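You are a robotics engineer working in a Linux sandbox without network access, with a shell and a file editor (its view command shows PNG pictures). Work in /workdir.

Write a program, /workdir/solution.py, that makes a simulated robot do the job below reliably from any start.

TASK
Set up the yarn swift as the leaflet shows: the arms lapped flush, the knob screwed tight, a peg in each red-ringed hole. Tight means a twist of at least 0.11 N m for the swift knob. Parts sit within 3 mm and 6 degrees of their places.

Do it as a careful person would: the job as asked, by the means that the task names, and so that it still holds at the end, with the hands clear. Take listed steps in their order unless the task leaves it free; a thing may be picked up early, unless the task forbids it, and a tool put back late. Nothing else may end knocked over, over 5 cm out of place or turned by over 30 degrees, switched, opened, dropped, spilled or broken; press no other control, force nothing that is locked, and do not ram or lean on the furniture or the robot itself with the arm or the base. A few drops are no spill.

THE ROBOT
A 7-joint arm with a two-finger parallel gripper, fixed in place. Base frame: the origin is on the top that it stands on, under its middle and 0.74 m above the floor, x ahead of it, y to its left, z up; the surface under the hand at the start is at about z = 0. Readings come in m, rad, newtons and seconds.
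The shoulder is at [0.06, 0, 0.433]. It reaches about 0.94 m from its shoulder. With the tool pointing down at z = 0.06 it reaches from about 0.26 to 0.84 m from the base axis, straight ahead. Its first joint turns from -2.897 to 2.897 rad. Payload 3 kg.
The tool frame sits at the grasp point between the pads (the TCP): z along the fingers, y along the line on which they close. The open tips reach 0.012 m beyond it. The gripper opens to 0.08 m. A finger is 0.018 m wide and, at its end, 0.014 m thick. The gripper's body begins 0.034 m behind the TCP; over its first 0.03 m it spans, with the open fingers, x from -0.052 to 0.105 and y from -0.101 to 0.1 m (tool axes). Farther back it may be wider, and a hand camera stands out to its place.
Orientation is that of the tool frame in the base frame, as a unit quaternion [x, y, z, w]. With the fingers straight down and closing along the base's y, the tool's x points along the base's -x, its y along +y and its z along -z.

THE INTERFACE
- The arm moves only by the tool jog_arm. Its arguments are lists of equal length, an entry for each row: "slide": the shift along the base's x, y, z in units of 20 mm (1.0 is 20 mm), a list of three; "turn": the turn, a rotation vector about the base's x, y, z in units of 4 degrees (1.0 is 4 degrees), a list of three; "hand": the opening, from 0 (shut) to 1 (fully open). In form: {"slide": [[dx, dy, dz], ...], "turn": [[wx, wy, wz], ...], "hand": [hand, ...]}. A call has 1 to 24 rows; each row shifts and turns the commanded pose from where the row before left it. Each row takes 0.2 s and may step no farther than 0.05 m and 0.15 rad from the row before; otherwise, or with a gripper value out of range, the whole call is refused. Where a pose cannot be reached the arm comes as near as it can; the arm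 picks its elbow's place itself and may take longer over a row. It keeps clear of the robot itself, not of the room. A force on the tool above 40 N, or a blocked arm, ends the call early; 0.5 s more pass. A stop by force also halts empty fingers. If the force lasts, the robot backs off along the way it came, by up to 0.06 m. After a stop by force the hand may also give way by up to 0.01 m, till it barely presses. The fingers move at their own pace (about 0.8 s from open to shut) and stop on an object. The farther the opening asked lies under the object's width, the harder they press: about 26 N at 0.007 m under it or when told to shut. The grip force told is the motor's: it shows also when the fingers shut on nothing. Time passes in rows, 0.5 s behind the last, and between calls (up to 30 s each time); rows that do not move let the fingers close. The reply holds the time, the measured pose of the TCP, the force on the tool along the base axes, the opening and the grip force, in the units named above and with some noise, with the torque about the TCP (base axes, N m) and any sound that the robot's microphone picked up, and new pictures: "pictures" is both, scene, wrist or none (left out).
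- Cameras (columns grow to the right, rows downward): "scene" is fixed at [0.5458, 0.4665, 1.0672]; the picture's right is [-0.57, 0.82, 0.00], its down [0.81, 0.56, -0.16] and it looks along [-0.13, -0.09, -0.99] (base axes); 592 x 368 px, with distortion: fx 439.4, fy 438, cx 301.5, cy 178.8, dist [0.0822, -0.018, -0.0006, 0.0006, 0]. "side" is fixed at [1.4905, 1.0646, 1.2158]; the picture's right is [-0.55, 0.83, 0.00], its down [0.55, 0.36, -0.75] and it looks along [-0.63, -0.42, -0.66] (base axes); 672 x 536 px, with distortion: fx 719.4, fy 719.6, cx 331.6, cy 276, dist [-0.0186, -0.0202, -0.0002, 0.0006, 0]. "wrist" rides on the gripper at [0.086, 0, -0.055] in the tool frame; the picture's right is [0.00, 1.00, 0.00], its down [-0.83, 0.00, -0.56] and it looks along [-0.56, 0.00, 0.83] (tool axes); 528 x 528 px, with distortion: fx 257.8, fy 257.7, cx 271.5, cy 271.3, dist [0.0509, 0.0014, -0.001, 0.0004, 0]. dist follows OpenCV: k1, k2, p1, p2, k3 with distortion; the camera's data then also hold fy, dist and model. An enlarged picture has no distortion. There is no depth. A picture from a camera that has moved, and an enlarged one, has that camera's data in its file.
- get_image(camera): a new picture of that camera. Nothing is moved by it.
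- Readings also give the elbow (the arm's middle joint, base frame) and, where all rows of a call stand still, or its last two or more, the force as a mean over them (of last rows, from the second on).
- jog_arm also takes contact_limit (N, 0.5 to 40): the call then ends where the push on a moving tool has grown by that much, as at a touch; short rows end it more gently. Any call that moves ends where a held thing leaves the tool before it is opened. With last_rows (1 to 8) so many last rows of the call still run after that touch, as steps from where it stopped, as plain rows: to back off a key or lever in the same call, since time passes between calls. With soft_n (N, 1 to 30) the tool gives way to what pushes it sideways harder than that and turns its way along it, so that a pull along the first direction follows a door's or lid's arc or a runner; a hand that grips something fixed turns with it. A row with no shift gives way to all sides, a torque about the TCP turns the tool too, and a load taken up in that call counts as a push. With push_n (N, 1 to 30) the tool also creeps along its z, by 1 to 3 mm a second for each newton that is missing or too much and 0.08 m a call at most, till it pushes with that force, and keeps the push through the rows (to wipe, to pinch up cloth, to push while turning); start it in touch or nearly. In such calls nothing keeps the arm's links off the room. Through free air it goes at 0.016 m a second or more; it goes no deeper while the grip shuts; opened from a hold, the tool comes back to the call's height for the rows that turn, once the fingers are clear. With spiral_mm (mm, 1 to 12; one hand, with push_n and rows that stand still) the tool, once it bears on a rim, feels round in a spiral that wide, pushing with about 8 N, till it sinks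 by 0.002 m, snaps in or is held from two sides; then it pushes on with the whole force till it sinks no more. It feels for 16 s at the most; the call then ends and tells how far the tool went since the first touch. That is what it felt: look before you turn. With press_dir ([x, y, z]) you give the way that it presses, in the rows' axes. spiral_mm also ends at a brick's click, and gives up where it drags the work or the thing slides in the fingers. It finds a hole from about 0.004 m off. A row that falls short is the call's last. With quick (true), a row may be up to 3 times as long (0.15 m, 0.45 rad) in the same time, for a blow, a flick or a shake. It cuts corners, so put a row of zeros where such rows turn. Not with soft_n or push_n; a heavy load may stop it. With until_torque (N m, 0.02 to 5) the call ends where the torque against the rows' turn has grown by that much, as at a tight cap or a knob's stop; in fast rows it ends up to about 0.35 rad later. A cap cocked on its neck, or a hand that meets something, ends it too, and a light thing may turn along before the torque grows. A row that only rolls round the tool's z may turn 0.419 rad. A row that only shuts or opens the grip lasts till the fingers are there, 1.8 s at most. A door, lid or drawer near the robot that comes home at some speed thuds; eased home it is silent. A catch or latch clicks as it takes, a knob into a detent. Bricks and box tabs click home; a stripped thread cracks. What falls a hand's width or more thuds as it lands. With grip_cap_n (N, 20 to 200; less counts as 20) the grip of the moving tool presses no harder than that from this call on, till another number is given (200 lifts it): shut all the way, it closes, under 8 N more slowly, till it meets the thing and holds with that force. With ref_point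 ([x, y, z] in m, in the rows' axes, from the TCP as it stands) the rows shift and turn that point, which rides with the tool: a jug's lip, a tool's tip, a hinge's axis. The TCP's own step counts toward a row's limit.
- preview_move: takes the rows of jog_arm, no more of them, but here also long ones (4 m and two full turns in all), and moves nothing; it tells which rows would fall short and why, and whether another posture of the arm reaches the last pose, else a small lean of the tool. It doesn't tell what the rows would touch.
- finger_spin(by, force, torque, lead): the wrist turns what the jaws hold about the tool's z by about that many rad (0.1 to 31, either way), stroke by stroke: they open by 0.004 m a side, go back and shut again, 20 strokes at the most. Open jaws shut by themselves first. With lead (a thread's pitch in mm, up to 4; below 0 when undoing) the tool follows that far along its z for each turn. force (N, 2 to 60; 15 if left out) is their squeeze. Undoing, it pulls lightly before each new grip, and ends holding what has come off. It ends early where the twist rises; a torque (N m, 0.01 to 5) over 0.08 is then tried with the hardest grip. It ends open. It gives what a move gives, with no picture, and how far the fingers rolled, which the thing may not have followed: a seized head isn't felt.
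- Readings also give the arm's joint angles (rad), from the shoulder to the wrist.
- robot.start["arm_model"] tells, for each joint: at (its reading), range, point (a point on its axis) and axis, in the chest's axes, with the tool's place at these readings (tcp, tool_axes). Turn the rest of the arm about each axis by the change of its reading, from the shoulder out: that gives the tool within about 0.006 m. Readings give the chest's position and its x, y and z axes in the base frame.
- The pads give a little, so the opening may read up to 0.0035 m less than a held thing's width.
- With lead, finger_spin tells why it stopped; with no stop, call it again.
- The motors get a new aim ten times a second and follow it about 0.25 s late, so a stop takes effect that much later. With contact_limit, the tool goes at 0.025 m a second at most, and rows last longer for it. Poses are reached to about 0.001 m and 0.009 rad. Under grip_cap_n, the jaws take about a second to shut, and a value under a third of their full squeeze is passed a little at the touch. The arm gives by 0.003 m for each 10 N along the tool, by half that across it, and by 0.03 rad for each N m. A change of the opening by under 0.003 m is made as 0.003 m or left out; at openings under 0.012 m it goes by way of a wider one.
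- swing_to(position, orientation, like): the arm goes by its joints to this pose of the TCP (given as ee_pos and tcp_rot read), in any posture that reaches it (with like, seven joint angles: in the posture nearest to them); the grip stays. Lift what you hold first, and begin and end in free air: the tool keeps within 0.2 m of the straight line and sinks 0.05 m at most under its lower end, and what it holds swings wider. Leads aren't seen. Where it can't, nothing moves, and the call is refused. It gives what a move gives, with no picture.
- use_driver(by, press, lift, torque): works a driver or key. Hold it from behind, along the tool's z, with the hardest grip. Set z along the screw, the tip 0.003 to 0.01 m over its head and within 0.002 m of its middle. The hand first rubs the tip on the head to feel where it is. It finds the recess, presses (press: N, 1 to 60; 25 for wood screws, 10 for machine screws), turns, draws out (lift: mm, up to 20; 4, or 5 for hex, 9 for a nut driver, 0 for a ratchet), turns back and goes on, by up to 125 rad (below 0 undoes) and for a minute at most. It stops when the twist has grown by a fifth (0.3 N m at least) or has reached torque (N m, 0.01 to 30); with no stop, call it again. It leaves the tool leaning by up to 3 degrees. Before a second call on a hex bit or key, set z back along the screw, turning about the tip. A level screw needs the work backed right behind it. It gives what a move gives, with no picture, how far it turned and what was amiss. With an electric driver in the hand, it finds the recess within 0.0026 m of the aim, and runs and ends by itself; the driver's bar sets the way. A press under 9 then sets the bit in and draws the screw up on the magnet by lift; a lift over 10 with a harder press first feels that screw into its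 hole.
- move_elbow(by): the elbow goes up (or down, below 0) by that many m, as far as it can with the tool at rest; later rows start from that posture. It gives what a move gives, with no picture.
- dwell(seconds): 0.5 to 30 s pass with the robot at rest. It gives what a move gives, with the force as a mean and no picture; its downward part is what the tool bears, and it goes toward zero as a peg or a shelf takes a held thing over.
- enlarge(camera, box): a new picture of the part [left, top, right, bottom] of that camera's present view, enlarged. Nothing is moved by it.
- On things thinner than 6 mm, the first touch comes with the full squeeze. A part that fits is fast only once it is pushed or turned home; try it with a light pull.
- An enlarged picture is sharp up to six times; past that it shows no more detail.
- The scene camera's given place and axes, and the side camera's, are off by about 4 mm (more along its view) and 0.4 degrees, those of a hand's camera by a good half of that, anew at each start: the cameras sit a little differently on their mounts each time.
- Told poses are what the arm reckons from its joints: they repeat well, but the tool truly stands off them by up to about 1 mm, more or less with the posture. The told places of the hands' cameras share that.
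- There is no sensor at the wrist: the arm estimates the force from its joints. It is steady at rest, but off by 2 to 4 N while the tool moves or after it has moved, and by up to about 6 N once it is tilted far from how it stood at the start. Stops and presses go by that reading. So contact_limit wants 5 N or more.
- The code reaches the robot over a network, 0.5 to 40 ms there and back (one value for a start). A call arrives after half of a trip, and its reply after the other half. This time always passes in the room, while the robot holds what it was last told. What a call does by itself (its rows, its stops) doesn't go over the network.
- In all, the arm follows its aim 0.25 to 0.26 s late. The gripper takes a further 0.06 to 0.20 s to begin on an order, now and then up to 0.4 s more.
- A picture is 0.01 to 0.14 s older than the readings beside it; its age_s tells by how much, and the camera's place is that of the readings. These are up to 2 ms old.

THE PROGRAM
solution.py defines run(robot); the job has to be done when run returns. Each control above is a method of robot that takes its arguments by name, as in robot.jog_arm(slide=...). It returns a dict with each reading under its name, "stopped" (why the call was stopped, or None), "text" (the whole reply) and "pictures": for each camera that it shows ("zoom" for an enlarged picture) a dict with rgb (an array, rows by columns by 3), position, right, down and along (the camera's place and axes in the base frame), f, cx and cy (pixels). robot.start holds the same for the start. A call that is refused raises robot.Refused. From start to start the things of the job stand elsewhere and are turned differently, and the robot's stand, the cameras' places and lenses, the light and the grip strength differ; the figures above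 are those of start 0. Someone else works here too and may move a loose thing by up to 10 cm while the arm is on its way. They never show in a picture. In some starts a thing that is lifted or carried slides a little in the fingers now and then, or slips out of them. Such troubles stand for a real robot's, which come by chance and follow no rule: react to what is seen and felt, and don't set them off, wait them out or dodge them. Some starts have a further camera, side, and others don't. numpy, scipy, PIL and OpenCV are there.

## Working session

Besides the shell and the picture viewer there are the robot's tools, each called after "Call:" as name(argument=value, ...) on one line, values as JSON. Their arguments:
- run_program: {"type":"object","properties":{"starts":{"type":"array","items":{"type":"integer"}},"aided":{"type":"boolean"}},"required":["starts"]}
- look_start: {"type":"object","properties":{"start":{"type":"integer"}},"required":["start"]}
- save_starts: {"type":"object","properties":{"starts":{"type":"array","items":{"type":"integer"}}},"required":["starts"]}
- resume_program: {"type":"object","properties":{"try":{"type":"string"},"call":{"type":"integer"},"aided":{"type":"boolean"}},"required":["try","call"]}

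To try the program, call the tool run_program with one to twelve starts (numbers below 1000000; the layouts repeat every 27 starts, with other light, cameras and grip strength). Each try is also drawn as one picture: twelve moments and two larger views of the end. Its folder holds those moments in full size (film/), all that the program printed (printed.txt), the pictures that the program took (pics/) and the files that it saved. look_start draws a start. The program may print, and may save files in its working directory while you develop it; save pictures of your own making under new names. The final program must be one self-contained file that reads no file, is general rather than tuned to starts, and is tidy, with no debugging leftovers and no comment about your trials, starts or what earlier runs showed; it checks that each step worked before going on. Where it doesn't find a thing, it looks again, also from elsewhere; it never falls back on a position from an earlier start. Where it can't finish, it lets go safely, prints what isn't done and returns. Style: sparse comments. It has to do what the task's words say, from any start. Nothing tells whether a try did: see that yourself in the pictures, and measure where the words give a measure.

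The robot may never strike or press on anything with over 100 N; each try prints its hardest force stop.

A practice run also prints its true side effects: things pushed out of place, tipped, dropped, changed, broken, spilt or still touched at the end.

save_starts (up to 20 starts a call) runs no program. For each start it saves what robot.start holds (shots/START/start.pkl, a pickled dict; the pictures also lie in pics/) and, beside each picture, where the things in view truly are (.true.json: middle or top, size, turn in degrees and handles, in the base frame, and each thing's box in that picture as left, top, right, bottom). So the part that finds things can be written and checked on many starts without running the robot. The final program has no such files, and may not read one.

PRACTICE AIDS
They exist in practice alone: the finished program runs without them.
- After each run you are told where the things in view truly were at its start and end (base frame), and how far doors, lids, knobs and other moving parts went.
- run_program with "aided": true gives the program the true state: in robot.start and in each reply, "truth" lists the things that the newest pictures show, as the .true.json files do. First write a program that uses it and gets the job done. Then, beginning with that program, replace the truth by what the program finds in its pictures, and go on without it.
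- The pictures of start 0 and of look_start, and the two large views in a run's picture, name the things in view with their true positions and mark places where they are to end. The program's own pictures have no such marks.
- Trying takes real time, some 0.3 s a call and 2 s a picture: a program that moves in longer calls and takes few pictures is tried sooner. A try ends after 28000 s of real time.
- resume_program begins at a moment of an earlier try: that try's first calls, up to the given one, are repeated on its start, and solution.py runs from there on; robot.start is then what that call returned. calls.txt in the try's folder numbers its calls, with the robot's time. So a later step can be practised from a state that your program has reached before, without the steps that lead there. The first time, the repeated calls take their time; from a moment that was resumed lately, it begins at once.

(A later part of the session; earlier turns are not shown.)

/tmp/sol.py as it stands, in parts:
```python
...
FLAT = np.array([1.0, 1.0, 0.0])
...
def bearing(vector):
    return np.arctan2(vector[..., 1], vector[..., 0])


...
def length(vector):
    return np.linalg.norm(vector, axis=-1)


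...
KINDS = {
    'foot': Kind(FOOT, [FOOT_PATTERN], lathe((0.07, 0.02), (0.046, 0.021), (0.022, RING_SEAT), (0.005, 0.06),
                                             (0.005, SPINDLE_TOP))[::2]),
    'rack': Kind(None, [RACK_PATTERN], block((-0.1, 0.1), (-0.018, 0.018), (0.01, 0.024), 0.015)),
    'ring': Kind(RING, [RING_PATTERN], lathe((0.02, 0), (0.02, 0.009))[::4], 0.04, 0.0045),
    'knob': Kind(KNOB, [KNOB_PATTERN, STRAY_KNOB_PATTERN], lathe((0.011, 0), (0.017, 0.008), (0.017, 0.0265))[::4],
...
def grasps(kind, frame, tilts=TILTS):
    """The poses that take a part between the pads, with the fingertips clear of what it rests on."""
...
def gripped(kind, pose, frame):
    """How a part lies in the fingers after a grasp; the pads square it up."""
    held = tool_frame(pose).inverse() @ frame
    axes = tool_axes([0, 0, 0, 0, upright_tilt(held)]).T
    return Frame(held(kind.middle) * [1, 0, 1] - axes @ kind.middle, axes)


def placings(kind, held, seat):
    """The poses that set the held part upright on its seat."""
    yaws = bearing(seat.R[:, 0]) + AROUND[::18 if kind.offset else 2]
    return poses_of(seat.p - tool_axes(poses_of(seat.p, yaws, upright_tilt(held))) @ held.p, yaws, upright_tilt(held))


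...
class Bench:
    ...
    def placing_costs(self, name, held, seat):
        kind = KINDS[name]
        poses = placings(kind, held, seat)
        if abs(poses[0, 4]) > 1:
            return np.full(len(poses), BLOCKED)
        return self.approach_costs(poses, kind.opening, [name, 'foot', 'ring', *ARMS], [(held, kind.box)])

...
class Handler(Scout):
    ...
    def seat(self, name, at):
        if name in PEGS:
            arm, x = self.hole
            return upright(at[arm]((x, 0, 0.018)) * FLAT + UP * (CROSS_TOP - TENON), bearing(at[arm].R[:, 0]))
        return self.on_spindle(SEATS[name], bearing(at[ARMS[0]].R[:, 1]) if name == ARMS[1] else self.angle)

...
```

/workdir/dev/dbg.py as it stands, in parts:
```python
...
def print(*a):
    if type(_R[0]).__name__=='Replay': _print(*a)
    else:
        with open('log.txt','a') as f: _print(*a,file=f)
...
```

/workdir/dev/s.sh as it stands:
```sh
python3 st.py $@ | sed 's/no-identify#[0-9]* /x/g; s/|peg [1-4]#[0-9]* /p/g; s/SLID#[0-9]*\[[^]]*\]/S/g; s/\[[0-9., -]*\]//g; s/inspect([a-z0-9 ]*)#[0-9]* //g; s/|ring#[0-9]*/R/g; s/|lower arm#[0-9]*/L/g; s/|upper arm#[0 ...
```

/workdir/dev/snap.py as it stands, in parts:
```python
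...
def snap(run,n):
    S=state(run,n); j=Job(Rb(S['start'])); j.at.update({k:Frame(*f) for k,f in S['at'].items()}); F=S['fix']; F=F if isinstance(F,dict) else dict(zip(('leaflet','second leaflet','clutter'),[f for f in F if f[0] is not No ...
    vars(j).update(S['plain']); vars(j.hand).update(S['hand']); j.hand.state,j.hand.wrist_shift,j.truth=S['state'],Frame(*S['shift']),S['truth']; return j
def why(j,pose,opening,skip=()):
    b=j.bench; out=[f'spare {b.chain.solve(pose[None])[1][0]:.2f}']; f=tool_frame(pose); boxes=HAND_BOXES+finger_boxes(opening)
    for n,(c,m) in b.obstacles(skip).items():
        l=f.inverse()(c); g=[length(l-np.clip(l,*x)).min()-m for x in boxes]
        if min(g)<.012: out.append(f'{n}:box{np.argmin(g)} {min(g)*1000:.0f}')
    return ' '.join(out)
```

Call:
run_program(starts=[124,125,126,127,128,129,130,131,132,133,134,135], aided=true)

```text
start 124: the program ran to its end; ended at 687 s after 376 calls; force stops 0; side effects: none; picture: runs/045_start124/film.png
truly, at the start (base frame, m): swift foot middle [0.538, -0.082, 0.041], turned -157.0 degrees; thrust ring middle [0.51, 0.091, 0.005], turned 142.0 degrees; swift arm middle [0.739, -0.226, 0.009], turned -152.0 degrees; swift arm middle [0.774, -0.386, 0.009], turned -129.0 degrees; yarn peg middle [0.43, 0.065, 0.057], turned 135.0 degrees; yarn peg middle [0.398, 0.097, 0.057], turned 135.0 degrees; yarn peg middle [0.366, 0.129, 0.057], turned 135.0 degrees; yarn peg middle [0.334, 0.161, 0.057], turned 135.0 degrees; swift knob middle [0.371, -0.014, 0.014], turned 42.0 degrees; leaflet middle [0.378, -0.318, 0.133], turned 140.0 degrees
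truly, at the end (base frame, m): swift foot middle [0.537, -0.082, 0.041], turned -157.0 degrees; thrust ring middle [0.538, -0.082, 0.045], turned 121.0 degrees; swift arm middle [0.537, -0.082, 0.058], turned -173.0 degrees; swift arm middle [0.537, -0.082, 0.058], turned -83.0 degrees; yarn peg middle [0.398, -0.099, 0.1], turned -167.0 degrees; yarn peg middle [0.676, -0.065, 0.1], turned -168.0 degrees; yarn peg middle [0.554, -0.221, 0.1], turned 90.0 degrees; yarn peg middle [0.52, 0.057, 0.1], turned 133.0 degrees; swift knob middle [0.537, -0.082, 0.082], turned 49.0 degrees

start 125: the program ran to its end; ended at 838 s after 480 calls; force stops 0; side effects: none; picture: runs/045_start125/film.png
truly, at the start (base frame, m): 
truly, at the end (base frame, m): swift foot middle [0.631, -0.003, 0.041], turned -141.0 degrees; thrust ring middle [0.631, -0.003, 0.045], turned 122.0 degrees; swift arm middle [0.63, -0.003, 0.058], turned -158.0 degrees; swift arm middle [0.631, -0.003, 0.058], turned -68.0 degrees; yarn peg middle [0.5, -0.055, 0.1], turned -164.0 degrees; yarn peg middle [0.76, 0.049, 0.1], turned 37.0 degrees; yarn peg middle [0.683, -0.133, 0.1], turned 107.0 degrees; yarn peg middle [0.578, 0.127, 0.1], turned 137.0 degrees; swift knob middle [0.631, -0.003, 0.082], turned -134.0 degrees

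start 126: the program ran to its end; ended at 671 s after 362 calls; force stops 0; side effects: none; picture: runs/045_start126/film.png
truly, at the start (base frame, m): swift foot middle [0.443, 0.384, 0.041], turned -130.0 degrees; thrust ring middle [0.39, 0.194, 0.005], turned -73.0 degrees; swift arm middle [0.675, 0.342, 0.009], turned -73.0 degrees; swift arm middle [0.816, 0.262, 0.009], turned -86.0 degrees; yarn peg middle [0.207, 0.3, 0.057], turned 180.0 degrees; yarn peg middle [0.162, 0.3, 0.057], turned 180.0 degrees; yarn peg middle [0.117, 0.3, 0.057], turned 180.0 degrees; yarn peg middle [0.072, 0.3, 0.057], turned 180.0 degrees; swift knob middle [0.259, 0.391, 0.014], turned 79.0 degrees
truly, at the end (base frame, m): swift foot middle [0.443, 0.384, 0.041], turned -131.0 degrees; thrust ring middle [0.443, 0.384, 0.045], turned -84.0 degrees; swift arm middle [0.444, 0.384, 0.058], turned -127.0 degrees; swift arm middle [0.444, 0.383, 0.058], turned -37.0 degrees; yarn peg middle [0.359, 0.272, 0.1], turned -127.0 degrees; yarn peg middle [0.529, 0.495, 0.1], turned -158.0 degrees; yarn peg middle [0.555, 0.298, 0.1], turned 102.0 degrees; yarn peg middle [0.332, 0.469, 0.1], turned -146.0 degrees; swift knob middle [0.443, 0.384, 0.082], turned 71.0 degrees

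start 127: the program ran to its end; ended at 685 s after 376 calls; force stops 0; side effects: none; picture: runs/045_start127/film.png
truly, at the start (base frame, m): swift foot middle [0.704, -0.095, 0.041], turned 127.0 degrees; thrust ring middle [0.606, 0.046, 0.005], turned -9.0 degrees; swift arm middle [0.695, -0.307, 0.009], turned -139.0 degrees; swift arm middle [0.822, -0.325, 0.009], turned -135.0 degrees; yarn peg middle [0.43, 0.065, 0.057], turned 135.0 degrees; yarn peg middle [0.398, 0.097, 0.057], turned 135.0 degrees; yarn peg middle [0.366, 0.129, 0.057], turned 135.0 degrees; yarn peg middle [0.334, 0.161, 0.057], turned 135.0 degrees; swift knob middle [0.489, -0.019, 0.014], turned 172.0 degrees; leaflet middle [0.334, -0.201, 0.133], turned 119.0 degrees
truly, at the end (base frame, m): swift foot middle [0.704, -0.095, 0.041], turned 127.0 degrees; thrust ring middle [0.705, -0.095, 0.045], turned -8.0 degrees; swift arm middle [0.704, -0.095, 0.058], turned -158.0 degrees; swift arm middle [0.704, -0.095, 0.058], turned -68.0 degrees; yarn peg middle [0.574, -0.147, 0.1], turned -164.0 degrees; yarn peg middle [0.834, -0.042, 0.1], turned 28.0 degrees; yarn peg middle [0.756, -0.225, 0.1], turned 107.0 degrees; yarn peg middle [0.651, 0.035, 0.1], turned 137.0 degrees; swift knob middle [0.704, -0.095, 0.082], turned 165.0 degrees

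start 128: the program ran to its end; ended at 656 s after 413 calls; force stops 0; side effects: none; picture: runs/045_start128/film.png
truly, at the start (base frame, m): swift foot middle [0.488, 0.227, 0.041], turned -176.0 degrees; thrust ring middle [0.497, 0.414, 0.005], turned -175.0 degrees; swift arm middle [0.298, 0.307, 0.009], turned 80.0 degrees; swift arm middle [0.316, -0.024, 0.009], turned -158.0 degrees; yarn peg middle [0.35, 0.543, 0.057], turned 90.0 degrees; yarn peg middle [0.35, 0.588, 0.057], turned 90.0 degrees; yarn peg middle [0.35, 0.633, 0.057], turned 90.0 degrees; yarn peg middle [0.35, 0.678, 0.057], turned 90.0 degrees; swift knob middle [0.473, 0.69, 0.014], turned -160.0 degrees; leaflet middle [0.089, 0.377, 0.133], turned 103.0 degrees; potted geranium middle [-0.3, 0.46, 0.11], turned 0.0 degrees
truly, at the end (base frame, m): swift foot middle [0.488, 0.227, 0.041], turned -176.0 degrees; thrust ring middle [0.489, 0.227, 0.045], turned -175.0 degrees; swift arm middle [0.399, 0.376, 0.009], turned 70.0 degrees; swift arm middle [0.316, -0.024, 0.009], turned -158.0 degrees; yarn peg middle [0.35, 0.543, 0.057], turned 90.0 degrees; yarn peg middle [0.35, 0.588, 0.057], turned 90.0 degrees; yarn peg middle [0.35, 0.633, 0.057], turned 90.0 degrees; yarn peg middle [0.35, 0.678, 0.057], turned 90.0 degrees; swift knob middle [0.473, 0.69, 0.014], turned -160.0 degrees; leaflet middle [0.089, 0.377, 0.133], turned 103.0 degrees
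Trouble('a step failed again and again')

start 129: the program ran to its end; ended at 640 s after 350 calls; force stops 0; side effects: none; picture: runs/045_start129/film.png
truly, at the start (base frame, m): swift foot middle [0.469, -0.064, 0.041], turned -78.0 degrees; thrust ring middle [0.385, 0.188, 0.005], turned 23.0 degrees; swift arm middle [0.654, -0.19, 0.009], turned 33.0 degrees; swift arm middle [0.747, -0.37, 0.009], turned -141.0 degrees; yarn peg middle [0.359, 0.065, 0.057], turned 135.0 degrees; yarn peg middle [0.327, 0.097, 0.057], turned 135.0 degrees; yarn peg middle [0.295, 0.129, 0.057], turned 135.0 degrees; yarn peg middle [0.263, 0.161, 0.057], turned 135.0 degrees; swift knob middle [0.273, -0.031, 0.014], turned -99.0 degrees
truly, at the end (base frame, m): swift foot middle [0.469, -0.065, 0.041], turned -81.0 degrees; thrust ring middle [0.469, -0.065, 0.045], turned -19.0 degrees; swift arm middle [0.469, -0.064, 0.058], turned 20.0 degrees; swift arm middle [0.469, -0.065, 0.058], turned -70.0 degrees; yarn peg middle [0.337, -0.113, 0.1], turned 164.0 degrees; yarn peg middle [0.6, -0.015, 0.1], turned -175.0 degrees; yarn peg middle [0.518, -0.196, 0.1], turned 96.0 degrees; yarn peg middle [0.42, 0.067, 0.1], turned 66.0 degrees; swift knob middle [0.469, -0.065, 0.082], turned -100.0 degrees

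start 130: the program ran to its end; ended at 811 s after 476 calls; force stops 0; side effects: none; picture: runs/045_start130/film.png
truly, at the start (base frame, m): swift foot middle [0.333, 0.249, 0.041], turned 135.0 degrees; thrust ring middle [0.502, 0.28, 0.005], turned 70.0 degrees; swift arm middle [0.652, 0.311, 0.009], turned -112.0 degrees; swift arm middle [0.787, 0.279, 0.009], turned -89.0 degrees; yarn peg middle [0.207, 0.3, 0.057], turned 180.0 degrees; yarn peg middle [0.162, 0.3, 0.057], turned 180.0 degrees; yarn peg middle [0.117, 0.3, 0.057], turned 180.0 degrees; yarn peg middle [0.072, 0.3, 0.057], turned 180.0 degrees; swift knob middle [0.383, 0.4, 0.014], turned -58.0 degrees
truly, at the end (base frame, m): swift foot middle [0.333, 0.249, 0.041], turned 134.0 degrees; thrust ring middle [0.333, 0.249, 0.045], turned 63.0 degrees; swift arm middle [0.333, 0.248, 0.058], turned -142.0 degrees; swift arm middle [0.332, 0.249, 0.058], turned 128.0 degrees; yarn peg middle [0.223, 0.162, 0.1], turned -155.0 degrees; yarn peg middle [0.443, 0.335, 0.1], turned -172.0 degrees; yarn peg middle [0.419, 0.139, 0.1], turned 85.0 degrees; yarn peg middle [0.246, 0.359, 0.1], turned -123.0 degrees; swift knob middle [0.333, 0.249, 0.082], turned -65.0 degrees

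start 131: the program ran to its end; ended at 291 s after 206 calls; force stops 0; side effects: none; picture: runs/045_start131/film.png
truly, at the start (base frame, m): swift foot middle [0.234, 0.457, 0.041], turned 90.0 degrees; thrust ring middle [0.382, 0.328, 0.005], turned -92.0 degrees; swift arm middle [0.3, 0.184, 0.009], turned -162.0 degrees; swift arm middle [0.334, -0.02, 0.009], turned 174.0 degrees; yarn peg middle [0.3, 0.593, 0.057], turned 90.0 degrees; yarn peg middle [0.3, 0.638, 0.057], turned 90.0 degrees; yarn peg middle [0.3, 0.683, 0.057], turned 90.0 degrees; yarn peg middle [0.3, 0.728, 0.057], turned 90.0 degrees; swift knob middle [0.488, 0.718, 0.014], turned -78.0 degrees; leaflet middle [-0.033, 0.434, 0.133], turned 91.0 degrees
truly, at the end (base frame, m): swift foot middle [0.234, 0.457, 0.041], turned 90.0 degrees; thrust ring middle [0.234, 0.457, 0.045], turned -103.0 degrees; swift arm middle [0.234, 0.457, 0.058], turned -143.0 degrees; swift arm middle [0.234, 0.457, 0.058], turned -53.0 degrees; yarn peg middle [0.3, 0.593, 0.057], turned 90.0 degrees; yarn peg middle [0.3, 0.638, 0.057], turned 90.0 degrees; yarn peg middle [0.3, 0.683, 0.057], turned 90.0 degrees; yarn peg middle [0.3, 0.728, 0.057], turned 90.0 degrees; swift knob middle [0.501, 0.799, 0.014], turned -79.0 degrees; lantern cane middle [0.455, 0.92, 0.047], turned 90.0 degrees; lantern cane middle [0.417, 0.92, 0.047], turned 90.0 degrees; lantern cane middle [0.379, 0.92, 0.047], turned 90.0 degrees; lantern cane middle [0.341, 0.92, 0.047], turned 90.0 degrees; lantern cane middle [0.303, 0.92, 0.047], turned 90.0 degrees; lantern cane middle [0.265, 0.92, 0.047], turned 90.0 degrees
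Trouble('there is no room to get at the knob')

start 132: the program ran to its end; ended at 633 s after 356 calls; force stops 0; side effects: none; picture: runs/045_start132/film.png
truly, at the start (base frame, m): swift foot middle [0.279, -0.339, 0.041], turned 37.0 degrees; thrust ring middle [0.652, -0.427, 0.005], turned 91.0 degrees; swift arm middle [0.109, -0.31, 0.009], turned -96.0 degrees; swift arm middle [-0.01, -0.342, 0.009], turned 101.0 degrees; yarn peg middle [0.592, -0.3, 0.057], turned 0.0 degrees; yarn peg middle [0.637, -0.3, 0.057], turned 0.0 degrees; yarn peg middle [0.682, -0.3, 0.057], turned 0.0 degrees; yarn peg middle [0.727, -0.3, 0.057], turned 0.0 degrees; swift knob middle [0.724, -0.441, 0.014], turned -59.0 degrees; leaflet middle [0.384, -0.029, 0.133], turned 0.0 degrees
truly, at the end (base frame, m): swift foot middle [0.278, -0.339, 0.041], turned 37.0 degrees; thrust ring middle [0.279, -0.339, 0.045], turned 81.0 degrees; swift arm middle [0.278, -0.34, 0.058], turned -105.0 degrees; swift arm middle [0.278, -0.339, 0.058], turned 165.0 degrees; yarn peg middle [0.241, -0.475, 0.1], turned 73.0 degrees; yarn peg middle [0.314, -0.204, 0.1], turned 76.0 degrees; yarn peg middle [0.413, -0.376, 0.1], turned -16.0 degrees; yarn peg middle [0.143, -0.303, 0.1], turned 4.0 degrees; swift knob middle [0.278, -0.339, 0.082], turned -104.0 degrees

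start 133: the program ran to its end; ended at 797 s after 457 calls; force stops 0; side effects: none; picture: runs/045_start133/film.png
truly, at the start (base frame, m): swift foot middle [0.414, -0.136, 0.041], turned 90.0 degrees; thrust ring middle [0.604, -0.005, 0.005], turned -81.0 degrees; swift arm middle [0.653, -0.276, 0.009], turned -113.0 degrees; swift arm middle [0.769, -0.375, 0.009], turned -127.0 degrees; yarn peg middle [0.324, 0.03, 0.057], turned 135.0 degrees; yarn peg middle [0.292, 0.062, 0.057], turned 135.0 degrees; yarn peg middle [0.26, 0.094, 0.057], turned 135.0 degrees; yarn peg middle [0.228, 0.125, 0.057], turned 135.0 degrees; swift knob middle [0.307, 0.257, 0.014], turned 62.0 degrees; lantern cane middle [0.202, 0.371, 0.047], turned 135.0 degrees; lantern cane middle [0.175, 0.344, 0.047], turned 135.0 degrees; lantern cane middle [0.148, 0.317, 0.047], turned 135.0 degrees; lantern cane middle [0.121, 0.291, 0.047], turned 135.0 degrees; lantern cane middle [0.094, 0.264, 0.047], turned 135.0 degrees; lantern cane middle [0.067, 0.237, 0.047], turned 135.0 degrees
truly, at the end (base frame, m): swift foot middle [0.415, -0.136, 0.041], turned 90.0 degrees; thrust ring middle [0.415, -0.136, 0.045], turned -81.0 degrees; swift arm middle [0.414, -0.136, 0.058], turned 180.0 degrees; swift arm middle [0.414, -0.136, 0.058], turned -90.0 degrees; yarn peg middle [0.274, -0.135, 0.1], turned 174.0 degrees; yarn peg middle [0.554, -0.136, 0.1], turned 175.0 degrees; yarn peg middle [0.414, -0.276, 0.1], turned 84.0 degrees; yarn peg middle [0.414, 0.004, 0.1], turned -156.0 degrees; swift knob middle [0.415, -0.136, 0.082], turned 72.0 degrees

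start 134: the program ran to its end; ended at 698 s after 402 calls; force stops 0; side effects: none; picture: runs/045_start134/film.png
truly, at the start (base frame, m): swift foot middle [0.44, 0.355, 0.041], turned -153.0 degrees; thrust ring middle [0.573, 0.451, 0.005], turned 5.0 degrees; swift arm middle [0.377, 0.151, 0.009], turned 2.0 degrees; swift arm middle [0.32, 0.012, 0.009], turned 169.0 degrees; yarn peg middle [0.35, 0.543, 0.057], turned 90.0 degrees; yarn peg middle [0.35, 0.588, 0.057], turned 90.0 degrees; yarn peg middle [0.35, 0.633, 0.057], turned 90.0 degrees; yarn peg middle [0.35, 0.678, 0.057], turned 90.0 degrees; swift knob middle [0.471, 0.535, 0.014], turned 166.0 degrees; leaflet middle [0.137, 0.441, 0.133], turned 105.0 degrees
truly, at the end (base frame, m): swift foot middle [0.494, 0.322, 0.041], turned -153.0 degrees; thrust ring middle [0.495, 0.322, 0.045], turned 14.0 degrees; swift arm middle [0.495, 0.322, 0.058], turned -38.0 degrees; swift arm middle [0.495, 0.322, 0.058], turned -128.0 degrees; yarn peg middle [0.605, 0.236, 0.1], turned 142.0 degrees; yarn peg middle [0.384, 0.408, 0.1], turned 143.0 degrees; yarn peg middle [0.581, 0.433, 0.1], turned 53.0 degrees; yarn peg middle [0.409, 0.212, 0.1], turned 94.0 degrees; swift knob middle [0.494, 0.322, 0.082], turned 169.0 degrees; leaflet middle [0.137, 0.441, 0.133], turned 105.0 degrees

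start 135: the program ran to its end; ended at 629 s after 351 calls; force stops 0; side effects: none; picture: runs/045_start135/film.png
truly, at the start (base frame, m): swift foot middle [0.271, 0.42, 0.041], turned -177.0 degrees; thrust ring middle [0.298, 0.211, 0.005], turned 130.0 degrees; swift arm middle [0.558, 0.277, 0.009], turned 110.0 degrees; swift arm middle [0.715, 0.339, 0.009], turned -76.0 degrees; yarn peg middle [0.207, 0.3, 0.057], turned 180.0 degrees; yarn peg middle [0.162, 0.3, 0.057], turned 180.0 degrees; yarn peg middle [0.117, 0.3, 0.057], turned 180.0 degrees; yarn peg middle [0.072, 0.3, 0.057], turned 180.0 degrees; swift knob middle [0.075, 0.481, 0.014], turned 54.0 degrees; lantern cane middle [-0.12, 0.379, 0.047], turned 180.0 degrees; lantern cane middle [-0.12, 0.417, 0.047], turned 180.0 degrees; lantern cane middle [-0.12, 0.341, 0.047], turned 180.0 degrees; lantern cane middle [-0.12, 0.455, 0.047], turned 180.0 degrees; lantern cane middle [-0.12, 0.303, 0.047], turned 180.0 degrees; lantern cane middle [-0.12, 0.265, 0.047], turned 180.0 degrees; knurled nut middle [-0.21, 0.28, 0.009], turned 180.0 degrees
truly, at the end (base frame, m): swift foot middle [0.271, 0.42, 0.041], turned -177.0 degrees; thrust ring middle [0.271, 0.42, 0.045], turned 159.0 degrees; swift arm middle [0.271, 0.42, 0.058], turned 105.0 degrees; swift arm middle [0.272, 0.42, 0.058], turned -165.0 degrees; yarn peg middle [0.308, 0.285, 0.1], turned 94.0 degrees; yarn peg middle [0.235, 0.555, 0.1], turned -105.0 degrees; yarn peg middle [0.407, 0.456, 0.1], turned -165.0 degrees; yarn peg middle [0.136, 0.383, 0.1], turned 124.0 degrees; swift knob middle [0.271, 0.42, 0.082], turned 29.0 degrees; lantern cane middle [-0.12, 0.379, 0.047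], turned 180.0 degrees; lantern cane middle [-0.12, 0.417, 0.047], turned 180.0 degrees; lantern cane middle [-0.12, 0.341, 0.047], turned 180.0 degrees; lantern cane middle [-0.12, 0.455, 0.047], turned 180.0 degrees; lantern cane middle [-0.12, 0.303, 0.047], turned 180.0 degrees; lantern cane middle [-0.12, 0.265, 0.047], turned 180.0 degrees
```

```bash
cd /workdir/dev; sh s.sh 045
```

```text
045_start124 R L U spin_cross()#139 drag(upper arm)#139 K ppppcalls 376
045_start125 R L U DROP#141 find(upper arm)#144 U K MOVED(swift knob)#230 DROP#230 find(knob)#233 xxK S ppS w ppcalls 480
045_start126 R L U spin_cross()#132 drag(upper arm)#132 K ppppcalls 362
045_start127 R L U spin_cross()#139 drag(upper arm)#139 K ppppcalls 376
045_start128 R DROP#57 find(ring)#60 R L spin_cross()#126 put_down()#143 L spin_cross()#154 DROP#167 find(lower arm)#170 L spin_cross()#199 put_down()#216 L spin_cross()#225 DROP#239 find(lower arm)#242 L spin_cross()#268 put_down()#285 L spin_cross()#295 put_down()#309 L spin_cross()#318 put_down()#331 L spin_cross()#340 put_down()#353 L spin_cross()#362 put_down()#376 L spin_cross()#385 put_down()#401 Trouble: a step failed again and again Not done: a step failed again and again. Not fitted: l
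045_start129 R L U K ppppcalls 350
045_start130 R L U put_down()#158 U put_down()#192 U put_down()#224 U K ppppS w find(peg 1)#457 calls 476
045_start131 R L S U K MOVED(swift knob)#177 no-locate#179 find(knob)#180 spin_cross()#200 drag(knob)#200 Trouble: there is no room to get at the knob Not done: there is no room to get at the knob. Not fitted: knob, peg 1, peg 2, peg 3, peg 4. calls 206
045_start132 R L S U K ppppcalls 356
045_start133 find(rack)#10 R no-locate#67 find(ring)#68 xxL U spin_cross()#197 drag(upper arm)#197 K MOVED(swift knob)#260 no-locate#262 find(knob)#263 ppppcalls 457
045_start134 MOVED(swift foot)#17 find(foot)#42 find(ring)#82 R L U S K ppppcalls 402
045_start135 R L U K ppppcalls 351
```

```bash
cd /workdir/runs; grep -n "" 045_start128/log.txt | sed -n '/prepare_cross/,$p' | cut -c1-200 | head -90
```

```text
40:> prepare_cross[] #113 t161.7
41: > inspect['lower arm'] #113 t161.7
42:  locate['lower arm'] #121 -> True [298.3 307.9   0. ] y79.6 t[0. 0.] truth [0.298, 0.307, 0.009] y80.0 t0 q[0.91, 0.93, 0.57] pose [0.295  0.3041 0.1699 0.52   0.0024] q3 -0.01
43: plan_cross[] #121 ->  0
44:> mount['lower arm'] #121 t170.1
45: > pick['lower arm'] #121 t170.1
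46:  plan lower arm 201.3 [0.3043 0.3403 0.0143 1.3895 0.    ] cpu 0.2
47:  > inspect['lower arm'] #121 t170.1
48:   locate['lower arm'] #126 -> True [298.4 307.8   0. ] y79.6 t[0. 0.] truth [0.298, 0.307, 0.009] y80.0 t0 q[0.9, 0.94, 0.58] pose [ 0.2987  0.3075  0.1698  0.5201 -0.0049] q3 -0.007
49:  > spin_cross[] #126 t184.9
50:  plan lower arm 201.3 [0.3043 0.3403 0.0143 1.3897 0.    ] cpu 0.2
51:  locate['lower arm'] #134 -> True [298.6 307.3   0. ] y79.7 t[0. 0.] truth [0.298, 0.307, 0.009] y80.0 t0 q[0.98, 0.98, 0.53] pose [0.304  0.3403 0.1036 1.391  0.0003] q3 0.016
52:  locate['lower arm'] #138 -> True [298.7 307.1   0. ] y79.7 t[0. 0.] truth [0.298, 0.307, 0.009] y80.0 t0 q[0.99, 0.99, 0.6] pose [0.3052 0.3395 0.045  1.391  0.0003] q3 0.0
53: > insert[] #143 t208.6
54: > put_down[] #143 t208.6
55:   #147 t222.2 jog_arm [0.3865, 0.3815, 0.0142] F [0.6, 1.0, 1.1] op 0.0299 stopped in row 24: the force on the tool changed by as much as was asked; the commanded po []  
56:  > release[] #147 t222.2
57:> mount['lower arm'] #150 t226.8
58: > pick['lower arm'] #150 t226.8
59:  plan lower arm 200.2 [0.3863 0.381  0.0143 1.2217 0.    ] cpu 0.3
60:  > inspect['lower arm'] #150 t226.8
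61:   locate['lower arm'] #154 -> True [374.8 351.1   0. ] y70.0 t[0. 0.] truth [0.374, 0.351, 0.009] y70.0 t0 q[0.93, 0.97, 0.57] pose [0.3753 0.3504 0.1697 1.0472 0.0015] q3 -0.005
62:  > spin_cross[] #154 t230.6
63:  plan lower arm 200.2 [0.3861 0.3821 0.0143 1.2211 0.    ] cpu 0.3
64:  locate['lower arm'] #158 -> True [374.8 350.6   0. ] y70.0 t[0. 0.] truth [0.374, 0.351, 0.009] y70.0 t0 q[0.99, 1.0, 0.52] pose [ 0.3859  0.3818  0.1047  1.2182 -0.0021] q3 0.016
65:  locate['lower arm'] #162 -> True [375.1 350.5   0. ] y70.0 t[0. 0.] truth [0.374, 0.351, 0.009] y70.0 t0 q[0.99, 0.99, 0.44] pose [ 0.3861  0.3817  0.0442  1.2198 -0.001 ] q3 0.007
66:   #167 t249.3 jog_arm [0.3859, 0.3808, 0.0647] F [0.7, -0.9, 1.1] op 0.0 stopped in row 4: the held thing left the tool; the commanded pose is now the measured one []  
67:Trying again: a part slipped out of the fingers
68:> find['lower arm'] #170 t253.9
69: identify['lower arm'] #185 -> True [374.6 351.9   0. ] y70.3 t[0. 0.] up [0. 0. 1.] truth [0.374, 0.352, 0.009] y70.0 t0 q0.98
70:> find_swift[] #185 t273.2
71: measure_foot[] #192 -> True [489.7 227.2   0. ] y-1.4 t[0. 0.] truth [0.488, 0.227, 0.041] y-176.0 t0 q[0.85]
72:> mount['lower arm'] #192 t285.6
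73: > pick['lower arm'] #192 t285.6
74:  plan lower arm 200.6 [0.3857 0.3829 0.0143 1.2268 0.    ] cpu 0.3
75:  > inspect['lower arm'] #192 t285.6
76:   locate['lower arm'] #199 -> True [374.6 351.8   0. ] y70.3 t[0. 0.] truth [0.374, 0.352, 0.009] y70.0 t0 q[0.95, 0.9, 0.46] pose [0.3746 0.3507 0.1699 3.1436 0.002 ] q3 0.162
77:  > spin_cross[] #199 t292.8
78:  plan lower arm 200.6 [0.3857 0.3829 0.0143 1.2275 0.    ] cpu 0.3
79:  locate['lower arm'] #207 -> True [374.6 351.9   0. ] y70.3 t[0. 0.] truth [0.374, 0.352, 0.009] y70.0 t0 q[0.99, 0.99, 0.51] pose [ 0.3855  0.383   0.1046  1.227  -0.    ] q3 0.012
80:  locate['lower arm'] #211 -> True [374.8 351.7   0. ] y70.3 t[0. 0.] truth [0.374, 0.352, 0.009] y70.0 t0 q[0.97, 0.98, 0.58] pose [0.3862 0.3827 0.0438 1.227  0.0012] q3 0.007
81: > insert[] #216 t318.2
82: > put_down[] #216 t318.2
83:   #218 t330.6 jog_arm [0.4116, 0.4052, 0.0148] F [0.1, -0.2, 3.1] op 0.0299 stopped in row 24: the force on the tool changed by as much as was asked; the commanded po []  
84:  > release[] #218 t330.6
85:> mount['lower arm'] #221 t335.1
86: > pick['lower arm'] #221 t335.1
87:  plan lower arm 200.2 [0.4113 0.406  0.0143 1.2217 0.    ] cpu 0.2
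88:  > inspect['lower arm'] #221 t335.1
89:   locate['lower arm'] #225 -> True [400.  374.9   0. ] y70.2 t[0. 0.] truth [0.4, 0.375, 0.009] y70.0 t0 q[0.96, 0.97, 0.97] pose [ 0.3997  0.3759  0.17    1.0455 -0.    ] q3 0.016
90:  > spin_cross[] #225 t338.9
91:  plan lower arm 200.2 [0.4112 0.4059 0.0143 1.2245 0.    ] cpu 0.2
92:  locate['lower arm'] #230 -> True [400.3 374.5   0. ] y70.1 t[0. 0.] truth [0.4, 0.375, 0.009] y70.0 t0 q[0.99, 0.99, 0.51] pose [ 0.4116  0.4055  0.1044  1.2282 -0.    ] q3 0.042
93:  locate['lower arm'] #234 -> True [400.3 374.2   0. ] y70.2 t[0. 0.] truth [0.4, 0.375, 0.009] y70.0 t0 q[0.95, 0.97, 0.48] pose [0.411  0.4058 0.0437 1.2226 0.0016] q3 0.028
94:   #239 t358.6 jog_arm [0.4111, 0.4055, 0.0848] F [0.2, 0.7, 0.0] op 0.0 stopped in row 6: the held thing left the tool; the commanded pose is now the measured one []  
95:Trying again: a part slipped out of the fingers
96:> find['lower arm'] #242 t363.8
97: identify['lower arm'] #255 -> True [402.3 375.    0. ] y70.4 t[0. 0.] up [0. 0. 1.] truth [0.402, 0.375, 0.009] y70.0 t0 q0.98
98:> find_swift[] #255 t380.6
99: measure_foot[] #261 -> True [489.7 227.1   0. ] y-1.4 t[0. 0.] truth [0.488, 0.227, 0.041] y-176.0 t0 q[0.92]
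100:> mount['lower arm'] #261 t392.9
101: > pick['lower arm'] #261 t392.9
102:  plan lower arm 200.5 [0.4134 0.4061 0.0143 1.2279 0.    ] cpu 0.3
103:  > inspect['lower arm'] #261 t392.9
104:   locate['lower arm'] #268 -> True [402.5 374.8   0. ] y70.4 t[0. 0.] truth [0.402, 0.375, 0.009] y70.0 t0 q[0.94, 0.88, 0.49] pose [ 0.4029  0.3755  0.1696  3.1436 -0.006 ] q3 0.058
105:  > spin_cross[] #268 t400.8
106:  plan lower arm 200.5 [0.4135 0.4059 0.0143 1.2288 0.    ] cpu 0.2
107:  locate['lower arm'] #276 -> True [402.1 374.7   0. ] y70.4 t[0. 0.] truth [0.402, 0.375, 0.009] y70.0 t0 q[0.98, 0.99, 0.51] pose [ 0.4135  0.4059  0.1043  1.2282 -0.001 ] q3 0.0
108:  locate['lower arm'] #280 -> True [402.3 374.8   0. ] y70.4 t[0. 0.] truth [0.402, 0.375, 0.009] y70.0 t0 q[0.98, 0.99, 0.59] pose [0.4133 0.4059 0.0438 1.2298 0.0005] q3 0.01
109: > insert[] #285 t425.6
110: > put_down[] #285 t425.6
111:   #287 t437.4 jog_arm [0.4115, 0.4055, 0.0145] F [-0.6, -0.1, 2.3] op 0.0299 stopped in row 24: the force on the tool changed by as much as was asked; the commanded po []  
112:  > release[] #287 t437.4
113:> mount['lower arm'] #290 t441.9
114: > pick['lower arm'] #290 t441.9
115:  plan lower arm 200.2 [0.4113 0.406  0.0143 1.2217 0.    ] cpu 0.2
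116:  > inspect['lower arm'] #290 t441.9
117:   locate['lower arm'] #295 -> True [400.  375.2   0. ] y69.9 t[0. 0.] truth [0.4, 0.375, 0.009] y70.0 t0 q[0.97, 0.96, 0.96] pose [0.4002 0.3748 0.1696 1.0455 0.0003] q3 0.003
118:  > spin_cross[] #295 t446.8
119:  plan lower arm 200.2 [0.4113 0.4062 0.0143 1.2202 0.    ] cpu 0.2
120:  locate['lower arm'] #300 -> True [400.2 374.9   0. ] y69.9 t[0. 0.] truth [0.4, 0.375, 0.009] y70.0 t0 q[0.99, 1.0, 0.53] pose [ 0.4109  0.4066  0.1047  1.2226 -0.0054] q3 0.031
121:  locate['lower arm'] #304 -> True [400.2 374.7   0. ] y70.0 t[0. 0.] truth [0.4, 0.375, 0.009] y70.0 t0 q[0.98, 0.98, 0.59] pose [0.412  0.406  0.0445 1.2226 0.0038] q3 0.03
122: > insert[] #309 t467.1
123: > put_down[] #309 t467.1
124:   #311 t478.8 jog_arm [0.4111, 0.4058, 0.0131] F [-1.3, 1.4, 1.7] op 0.0299 stopped in row 24: the force on the tool changed by as much as was asked; the commanded po []  
125:  > release[] #311 t478.8
126:> mount['lower arm'] #314 t483.4
127: > pick['lower arm'] #314 t483.4
128:  plan lower arm 200.2 [0.4113 0.406  0.0143 1.2217 0.    ] cpu 0.2
129:  > inspect['lower arm'] #314 t483.4
```

View /workdir/runs/045_start128/film.png

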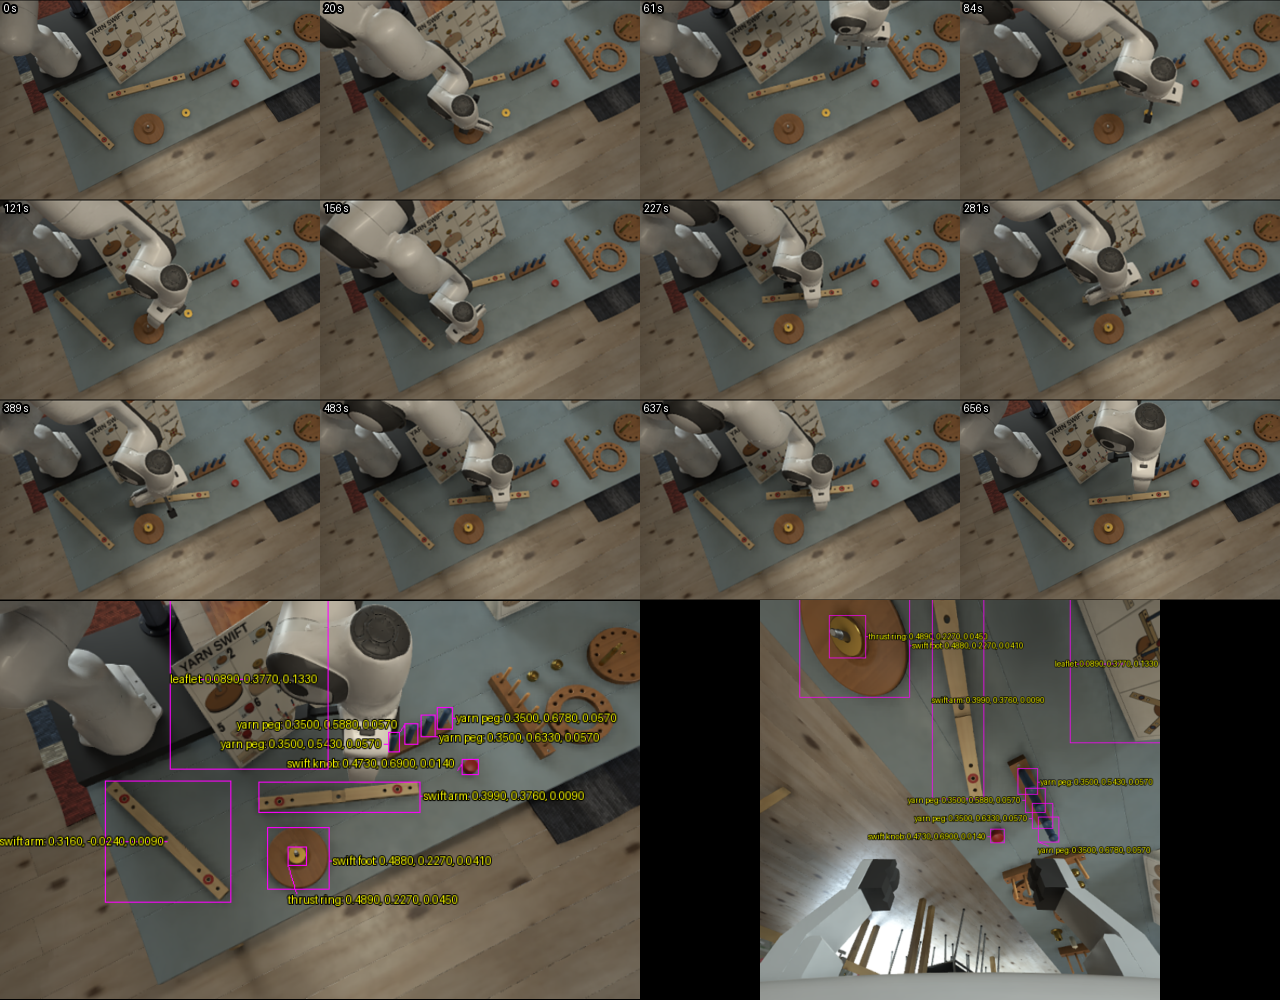

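```bash
cd /workdir/dev; head -42 ../runs/045_start128/log.txt | cut -c1-200; cat > q.py <<'E'
from snap import *
j=snap('045_start128',121); b=j.bench
for n,f in j.at.items(): print(n,f.p,round(np.degrees(bearing(f.R[:,0]))))
for n,(c,m) in b.fixtures.items(): print(n,len(c),c.min(0),c.max(0),m)
K=KINDS['lower arm']; f=j.at['lower arm']; held=gripped(K,grasps(K,f,[0.0])[0],f); seat=j.seat('lower arm',j.at)
P=placings(K,held,seat); print(b.placing_costs('lower arm',held,seat))
for p in P: print(p,why(j,p,K.opening,['lower arm','foot','ring']))
if 'clutter' in b.fixtures:
    c=b.fixtures['clutter'][0]; print(c[(length((c-j.at['foot'].p)*FLAT)<.3)&(c[:,2]<.03)])
E
python3 q.py
```

```text
  > survey[] #0 t0
 survey[] #2 ->  
    foot [488. 232.   0.] y0.0 t[0. 0.]
    rack [344. 620.   0.] y90.0 t[0. 0.]
    peg 1 [344.  552.5   9. ] y90.0 t[0. 0.]
    peg 2 [344.  597.5   9. ] y90.0 t[0. 0.]
    peg 3 [344.  642.5   9. ] y90.0 t[0. 0.]
    peg 4 [344.  687.5   9. ] y90.0 t[0. 0.]
    lower arm [292. 312.   0.] y79.5 t[0. 0.]
    upper arm [312. -20.   0.] y22.5 t[0. 0.]
    ring [496. 416.   0.] y0.0 t[0. 0.]
    knob [468. 696.   0.] y0.0 t[0. 0.]
    fixtures [(316, array([0.06, 0.38, 0.12])), (316, array([0.71, 0.27, 0.12]))] q[0.67, 0.41]
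  > calibrate[] #2 t1.8
 calibrate[] #33 ->  [0.2723 3.2506 1.4828] [0.0009 0.0054 0.0038] [489.  226.2   0. ] y-1.4 t[0. 0.] truth [0.488, 0.227, 0.041] y-176.0 t0 q[0.89]
take_bearings[] #41 ->  scene [ 3.9068 -7.684   0.    ] rack [350.8 610.4   0. ] y90.1 t[0. 0.] q[0.24, 0.28, 0.2, 0.9, 0.91, 0.18, 0.19, 0.19, 0.14]
> mount['ring'] #41 t52.9
 > pick['ring'] #41 t52.9
  plan ring 5.2 [0.4999 0.4083 0.0136 2.4435 0.    ] cpu 3.8
  locate['ring'] #48 -> True [497.  413.6   0. ] y-21.8 t[0. 0.] truth [0.497, 0.414, 0.005] y-175.0 t0 q[0.95, 0.94] pose [0.4999 0.4093 0.104  2.4437 0.0044] q3 -0.021
  locate['ring'] #51 -> True [497.1 413.7   0. ] y-22.1 t[0. 0.] truth [0.497, 0.414, 0.005] y-175.0 t0 q[0.96, 0.96] pose [0.4968 0.4137 0.0437 2.4437 0.0063] q3 -0.01
 > insert[] #56 t80.4
   #57 t81.7 jog_arm [0.4973, 0.4141, 0.1394] F [-0.6, 1.8, 1.6] op 0.0 stopped in row 4: the held thing left the tool; the commanded pose is now the measured one []  
Trying again: a part slipped out of the fingers
> find['ring'] #60 t86.3
 identify['ring'] #75 -> True [504.9 421.7   0. ] y-3.4 t[0. 0.] up [0. 0. 1.] truth [0.504, 0.422, 0.005] y-175.0 t0 q0.83
> find_swift[] #75 t105.3
 measure_foot[] #81 -> True [488.9 226.8   0. ] y-1.4 t[0. 0.] truth [0.488, 0.227, 0.041] y-176.0 t0 q[0.98]
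> mount['ring'] #81 t113.9
 > pick['ring'] #81 t113.9
  plan ring 4.9 [0.5049 0.4217 0.0136 0.3491 0.    ] cpu 3.5
  locate['ring'] #88 -> True [504.5 421.8   0. ] y-2.5 t[0. 0.] truth [0.504, 0.422, 0.005] y-175.0 t0 q[0.94, 0.94] pose [ 0.5043  0.4216  0.1042  0.3517 -0.    ] q3 0.024
  locate['ring'] #91 -> True [504.6 421.4   0. ] y-4.6 t[0. 0.] truth [0.504, 0.422, 0.005] y-175.0 t0 q[0.95, 0.95] pose [0.5045 0.422  0.0433 0.3517 0.0003] q3 0.019
 > insert[] #97 t141.5
  measure_held[] #103 -> True [-0.6 -0.  13.5] up [ 0. -0.] q[0.98] pose [0.4889 0.2263 0.1094 0.3497 0.0032] q3 0.023
  measure_foot[] #104 -> True [489.  226.2   0. ] y-1.4 t[0. 0.] truth [0.488, 0.227, 0.041] y-176.0 t0 q[1.0]
   #108 t156.0 jog_arm [0.4891, 0.226, 0.0539] F [0.6, 1.2, 1.0] op 0.0384 stopped in row 14: the force on the tool changed by as much as was asked; the commanded po []  
  > release[] #108 t156.0
 leave[] #113 ->  q[0.85] fit [489.5 226.3  40.3] y-0.1 t[-0.2  0. ]
> prepare_cross[] #113 t161.7
 > inspect['lower arm'] #113 t161.7
  locate['lower arm'] #121 -> True [298.3 307.9   0. ] y79.6 t[0. 0.] truth [0.298, 0.307, 0.009] y80.0 t0 q[0.91, 0.93, 0.57] pose [0.295  0.3041 0.1699 0.52   0.0024] q3 -0.01
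foot [0.489 0.226 0.   ] -1
rack [0.351 0.61  0.   ] 90
peg 1 [0.351 0.543 0.009] 90
peg 2 [0.351 0.588 0.009] 90
peg 3 [0.351 0.633 0.009] 90
peg 4 [0.351 0.678 0.009] 90
lower arm [0.298 0.308 0.   ] 80
upper arm [ 0.316 -0.028  0.   ] 22
knob [0.472 0.688 0.   ] 0
ring [0.489 0.226 0.04 ] 0
stand 382 [-0.19 -0.13  0.07] [0.15 0.21 0.7 ] 0.005
base 64 [-0.03 -0.09  0.13] [0.15 0.09 0.22] 0.0
leaflet 316 [-0.055  0.152  0.   ] [0.226 0.605 0.265] 0.012
second leaflet 316 [0.598 0.054 0.   ] [0.794 0.476 0.265] 0.012
clutter 213 [0.3  0.85 0.02] [0.54  0.95  0.095] 0.008
[1041.727 1041.728]
[0.522 0.226 0.063 0.    0.   ] spare 0.79
[0.456 0.226 0.063 3.142 0.   ] spare 0.60
[]
```

```bash
cd /workdir/dev; cat rp.py | head -70; cat lr.py; ls ../shots | wc -l; ls ../shots/0 ../shots/0/pics
```

```text
"""replay: rp.py RUN [call numbers to draw...] ; draws last fit made after each given call"""
import sys,pickle,glob,os,numpy as np,cv2,importlib
sys.path.insert(0,'/workdir/dev')
def readlog(run):
    f=open(glob.glob(f'/workdir/runs/{run}/log.pkl')[0],'rb'); L=[]
    while True:
        try: L.append(pickle.load(f))
        except Exception: return L
def dec(r): return dict(r,pictures={k:dict(v,rgb=cv2.imdecode(v['rgb'],1)) for k,v in r['pictures'].items()})
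class End(BaseException): pass
class Replay:
    class Refused(Exception): pass
    def __init__(s,run,G,stop=None): s.L=readlog(run); s.start=dec(s.L[0][2]); s.n=0; s.t=0; s.truth={}; s.G=G; s.stop=stop
    def __getattr__(s,name):
        def call(**kw):
            s.n+=1
            if s.n>=len(s.L) or (s.stop and s.n>s.stop) or s.L[s.n][0]!=name: print('replay ends at',s.n,name); raise End()
            r=dec(s.L[s.n][2]); s.G['_note'](s,name,kw,r); return r
        return call
def load(run=None):
    import build
    src=open(glob.glob(f'/workdir/runs/{run}/solution.py')[0]).read() if run else build.src+open('/workdir/dev/dbg.py').read()
    open('/tmp/sol_rp.py','w').write(src); G={}; exec(compile(src,'/tmp/sol_rp.py','exec'),G); return G
def draw(G,v,shape,frame,size=528,tag=''):
    sc=size/v.rgb.shape[0]
    im=cv2.resize(np.uint8(255*(v.rgb[:,:,::-1]/255)**.7*(0.7+0.3*v.seen[...,None])),None,fx=sc,fy=sc,interpolation=cv2.INTER_CUBIC)
    for c,P,n in v.outline(shape,frame):
        u=v.project(frame(P)); q,ok=v.edges(frame(P),n,c,.001)
        for a,b,o in zip(u,q,ok):
            good=o and np.linalg.norm(a-b)<max(1,.0003*v.zoom(frame(P)))
            cv2.circle(im,tuple(((a+.5)*sc*16-8).astype(int)),16,(0,255,0) if good else (0,0,255),-1,cv2.LINE_AA,4)
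    cv2.putText(im,tag,(4,16),0,.5,(0,255,255),1); return im[:,:size] if im.shape[1]>=size else np.pad(im,((0,0),(0,size-im.shape[1]),(0,0)))
def grid(ims,out='/workdir/view/r.png',cols=3):
    ims=list(ims); cols=min(cols,len(ims))
    while len(ims)%cols: ims.append(ims[0]*0)
    cv2.imwrite(out,np.vstack([np.hstack(ims[k:k+cols]) for k in range(0,len(ims),cols)]))
if __name__=='__main__':
    run=sys.argv[1]; own=os.environ.get('OWN'); want=[int(a) for a in sys.argv[2:]]; G=load(run if own else None); R=Replay(run,G,max(want) if want else None); got={}
    def hook(views,shape,guess,r):
        if R.n in want and (R.n not in got or r[1]>=got[R.n][0]): got[R.n]=(r[1],[draw(G,v,shape,r[0],int(os.environ.get('S',440)),f'#{R.n} q{r[1]:.2f}') for v in views])
    G['HOOK']=hook
    try: G['run'](R)
    except End: pass
    if got: grid([i for k in sorted(got) for i in got[k][1]],cols=4)
"""lenient replay: j=job(run,n); pictures come from the log in order, moves are skipped"""
from snap import *
import rp
def job(run,n):
    j=snap(run,n); L=rp.readlog(run); h=j.hand; j.pos=n; j.shown=[]
    def nxt(kind):
        while True:
            j.pos+=1; name,kw,r=L[j.pos]
            if 'ee_pos' in r: h.state=r
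            for t in r.get('truth') or []: j.truth[t['name']]=[u for u in r['truth'] if u['name']==t['name']]
            if name==kind and kw['camera']=='wrist':
                v=h.wrist_view(list(rp.dec(r)['pictures'].values())[0]); j.shown.append(v); return v
    h.look=lambda:nxt('get_image'); h.zoom=lambda p,r:nxt('enlarge'); j.hover=lambda *a:None; j.travel=lambda *a:None
    return j
59
../shots/0:
pics
start.pkl

../shots/0/pics:
000_scene.json
000_scene.png
000_scene.true.json
000_side.json
000_side.png
000_side.true.json
000_wrist.json
000_wrist.png
000_wrist.true.json
```

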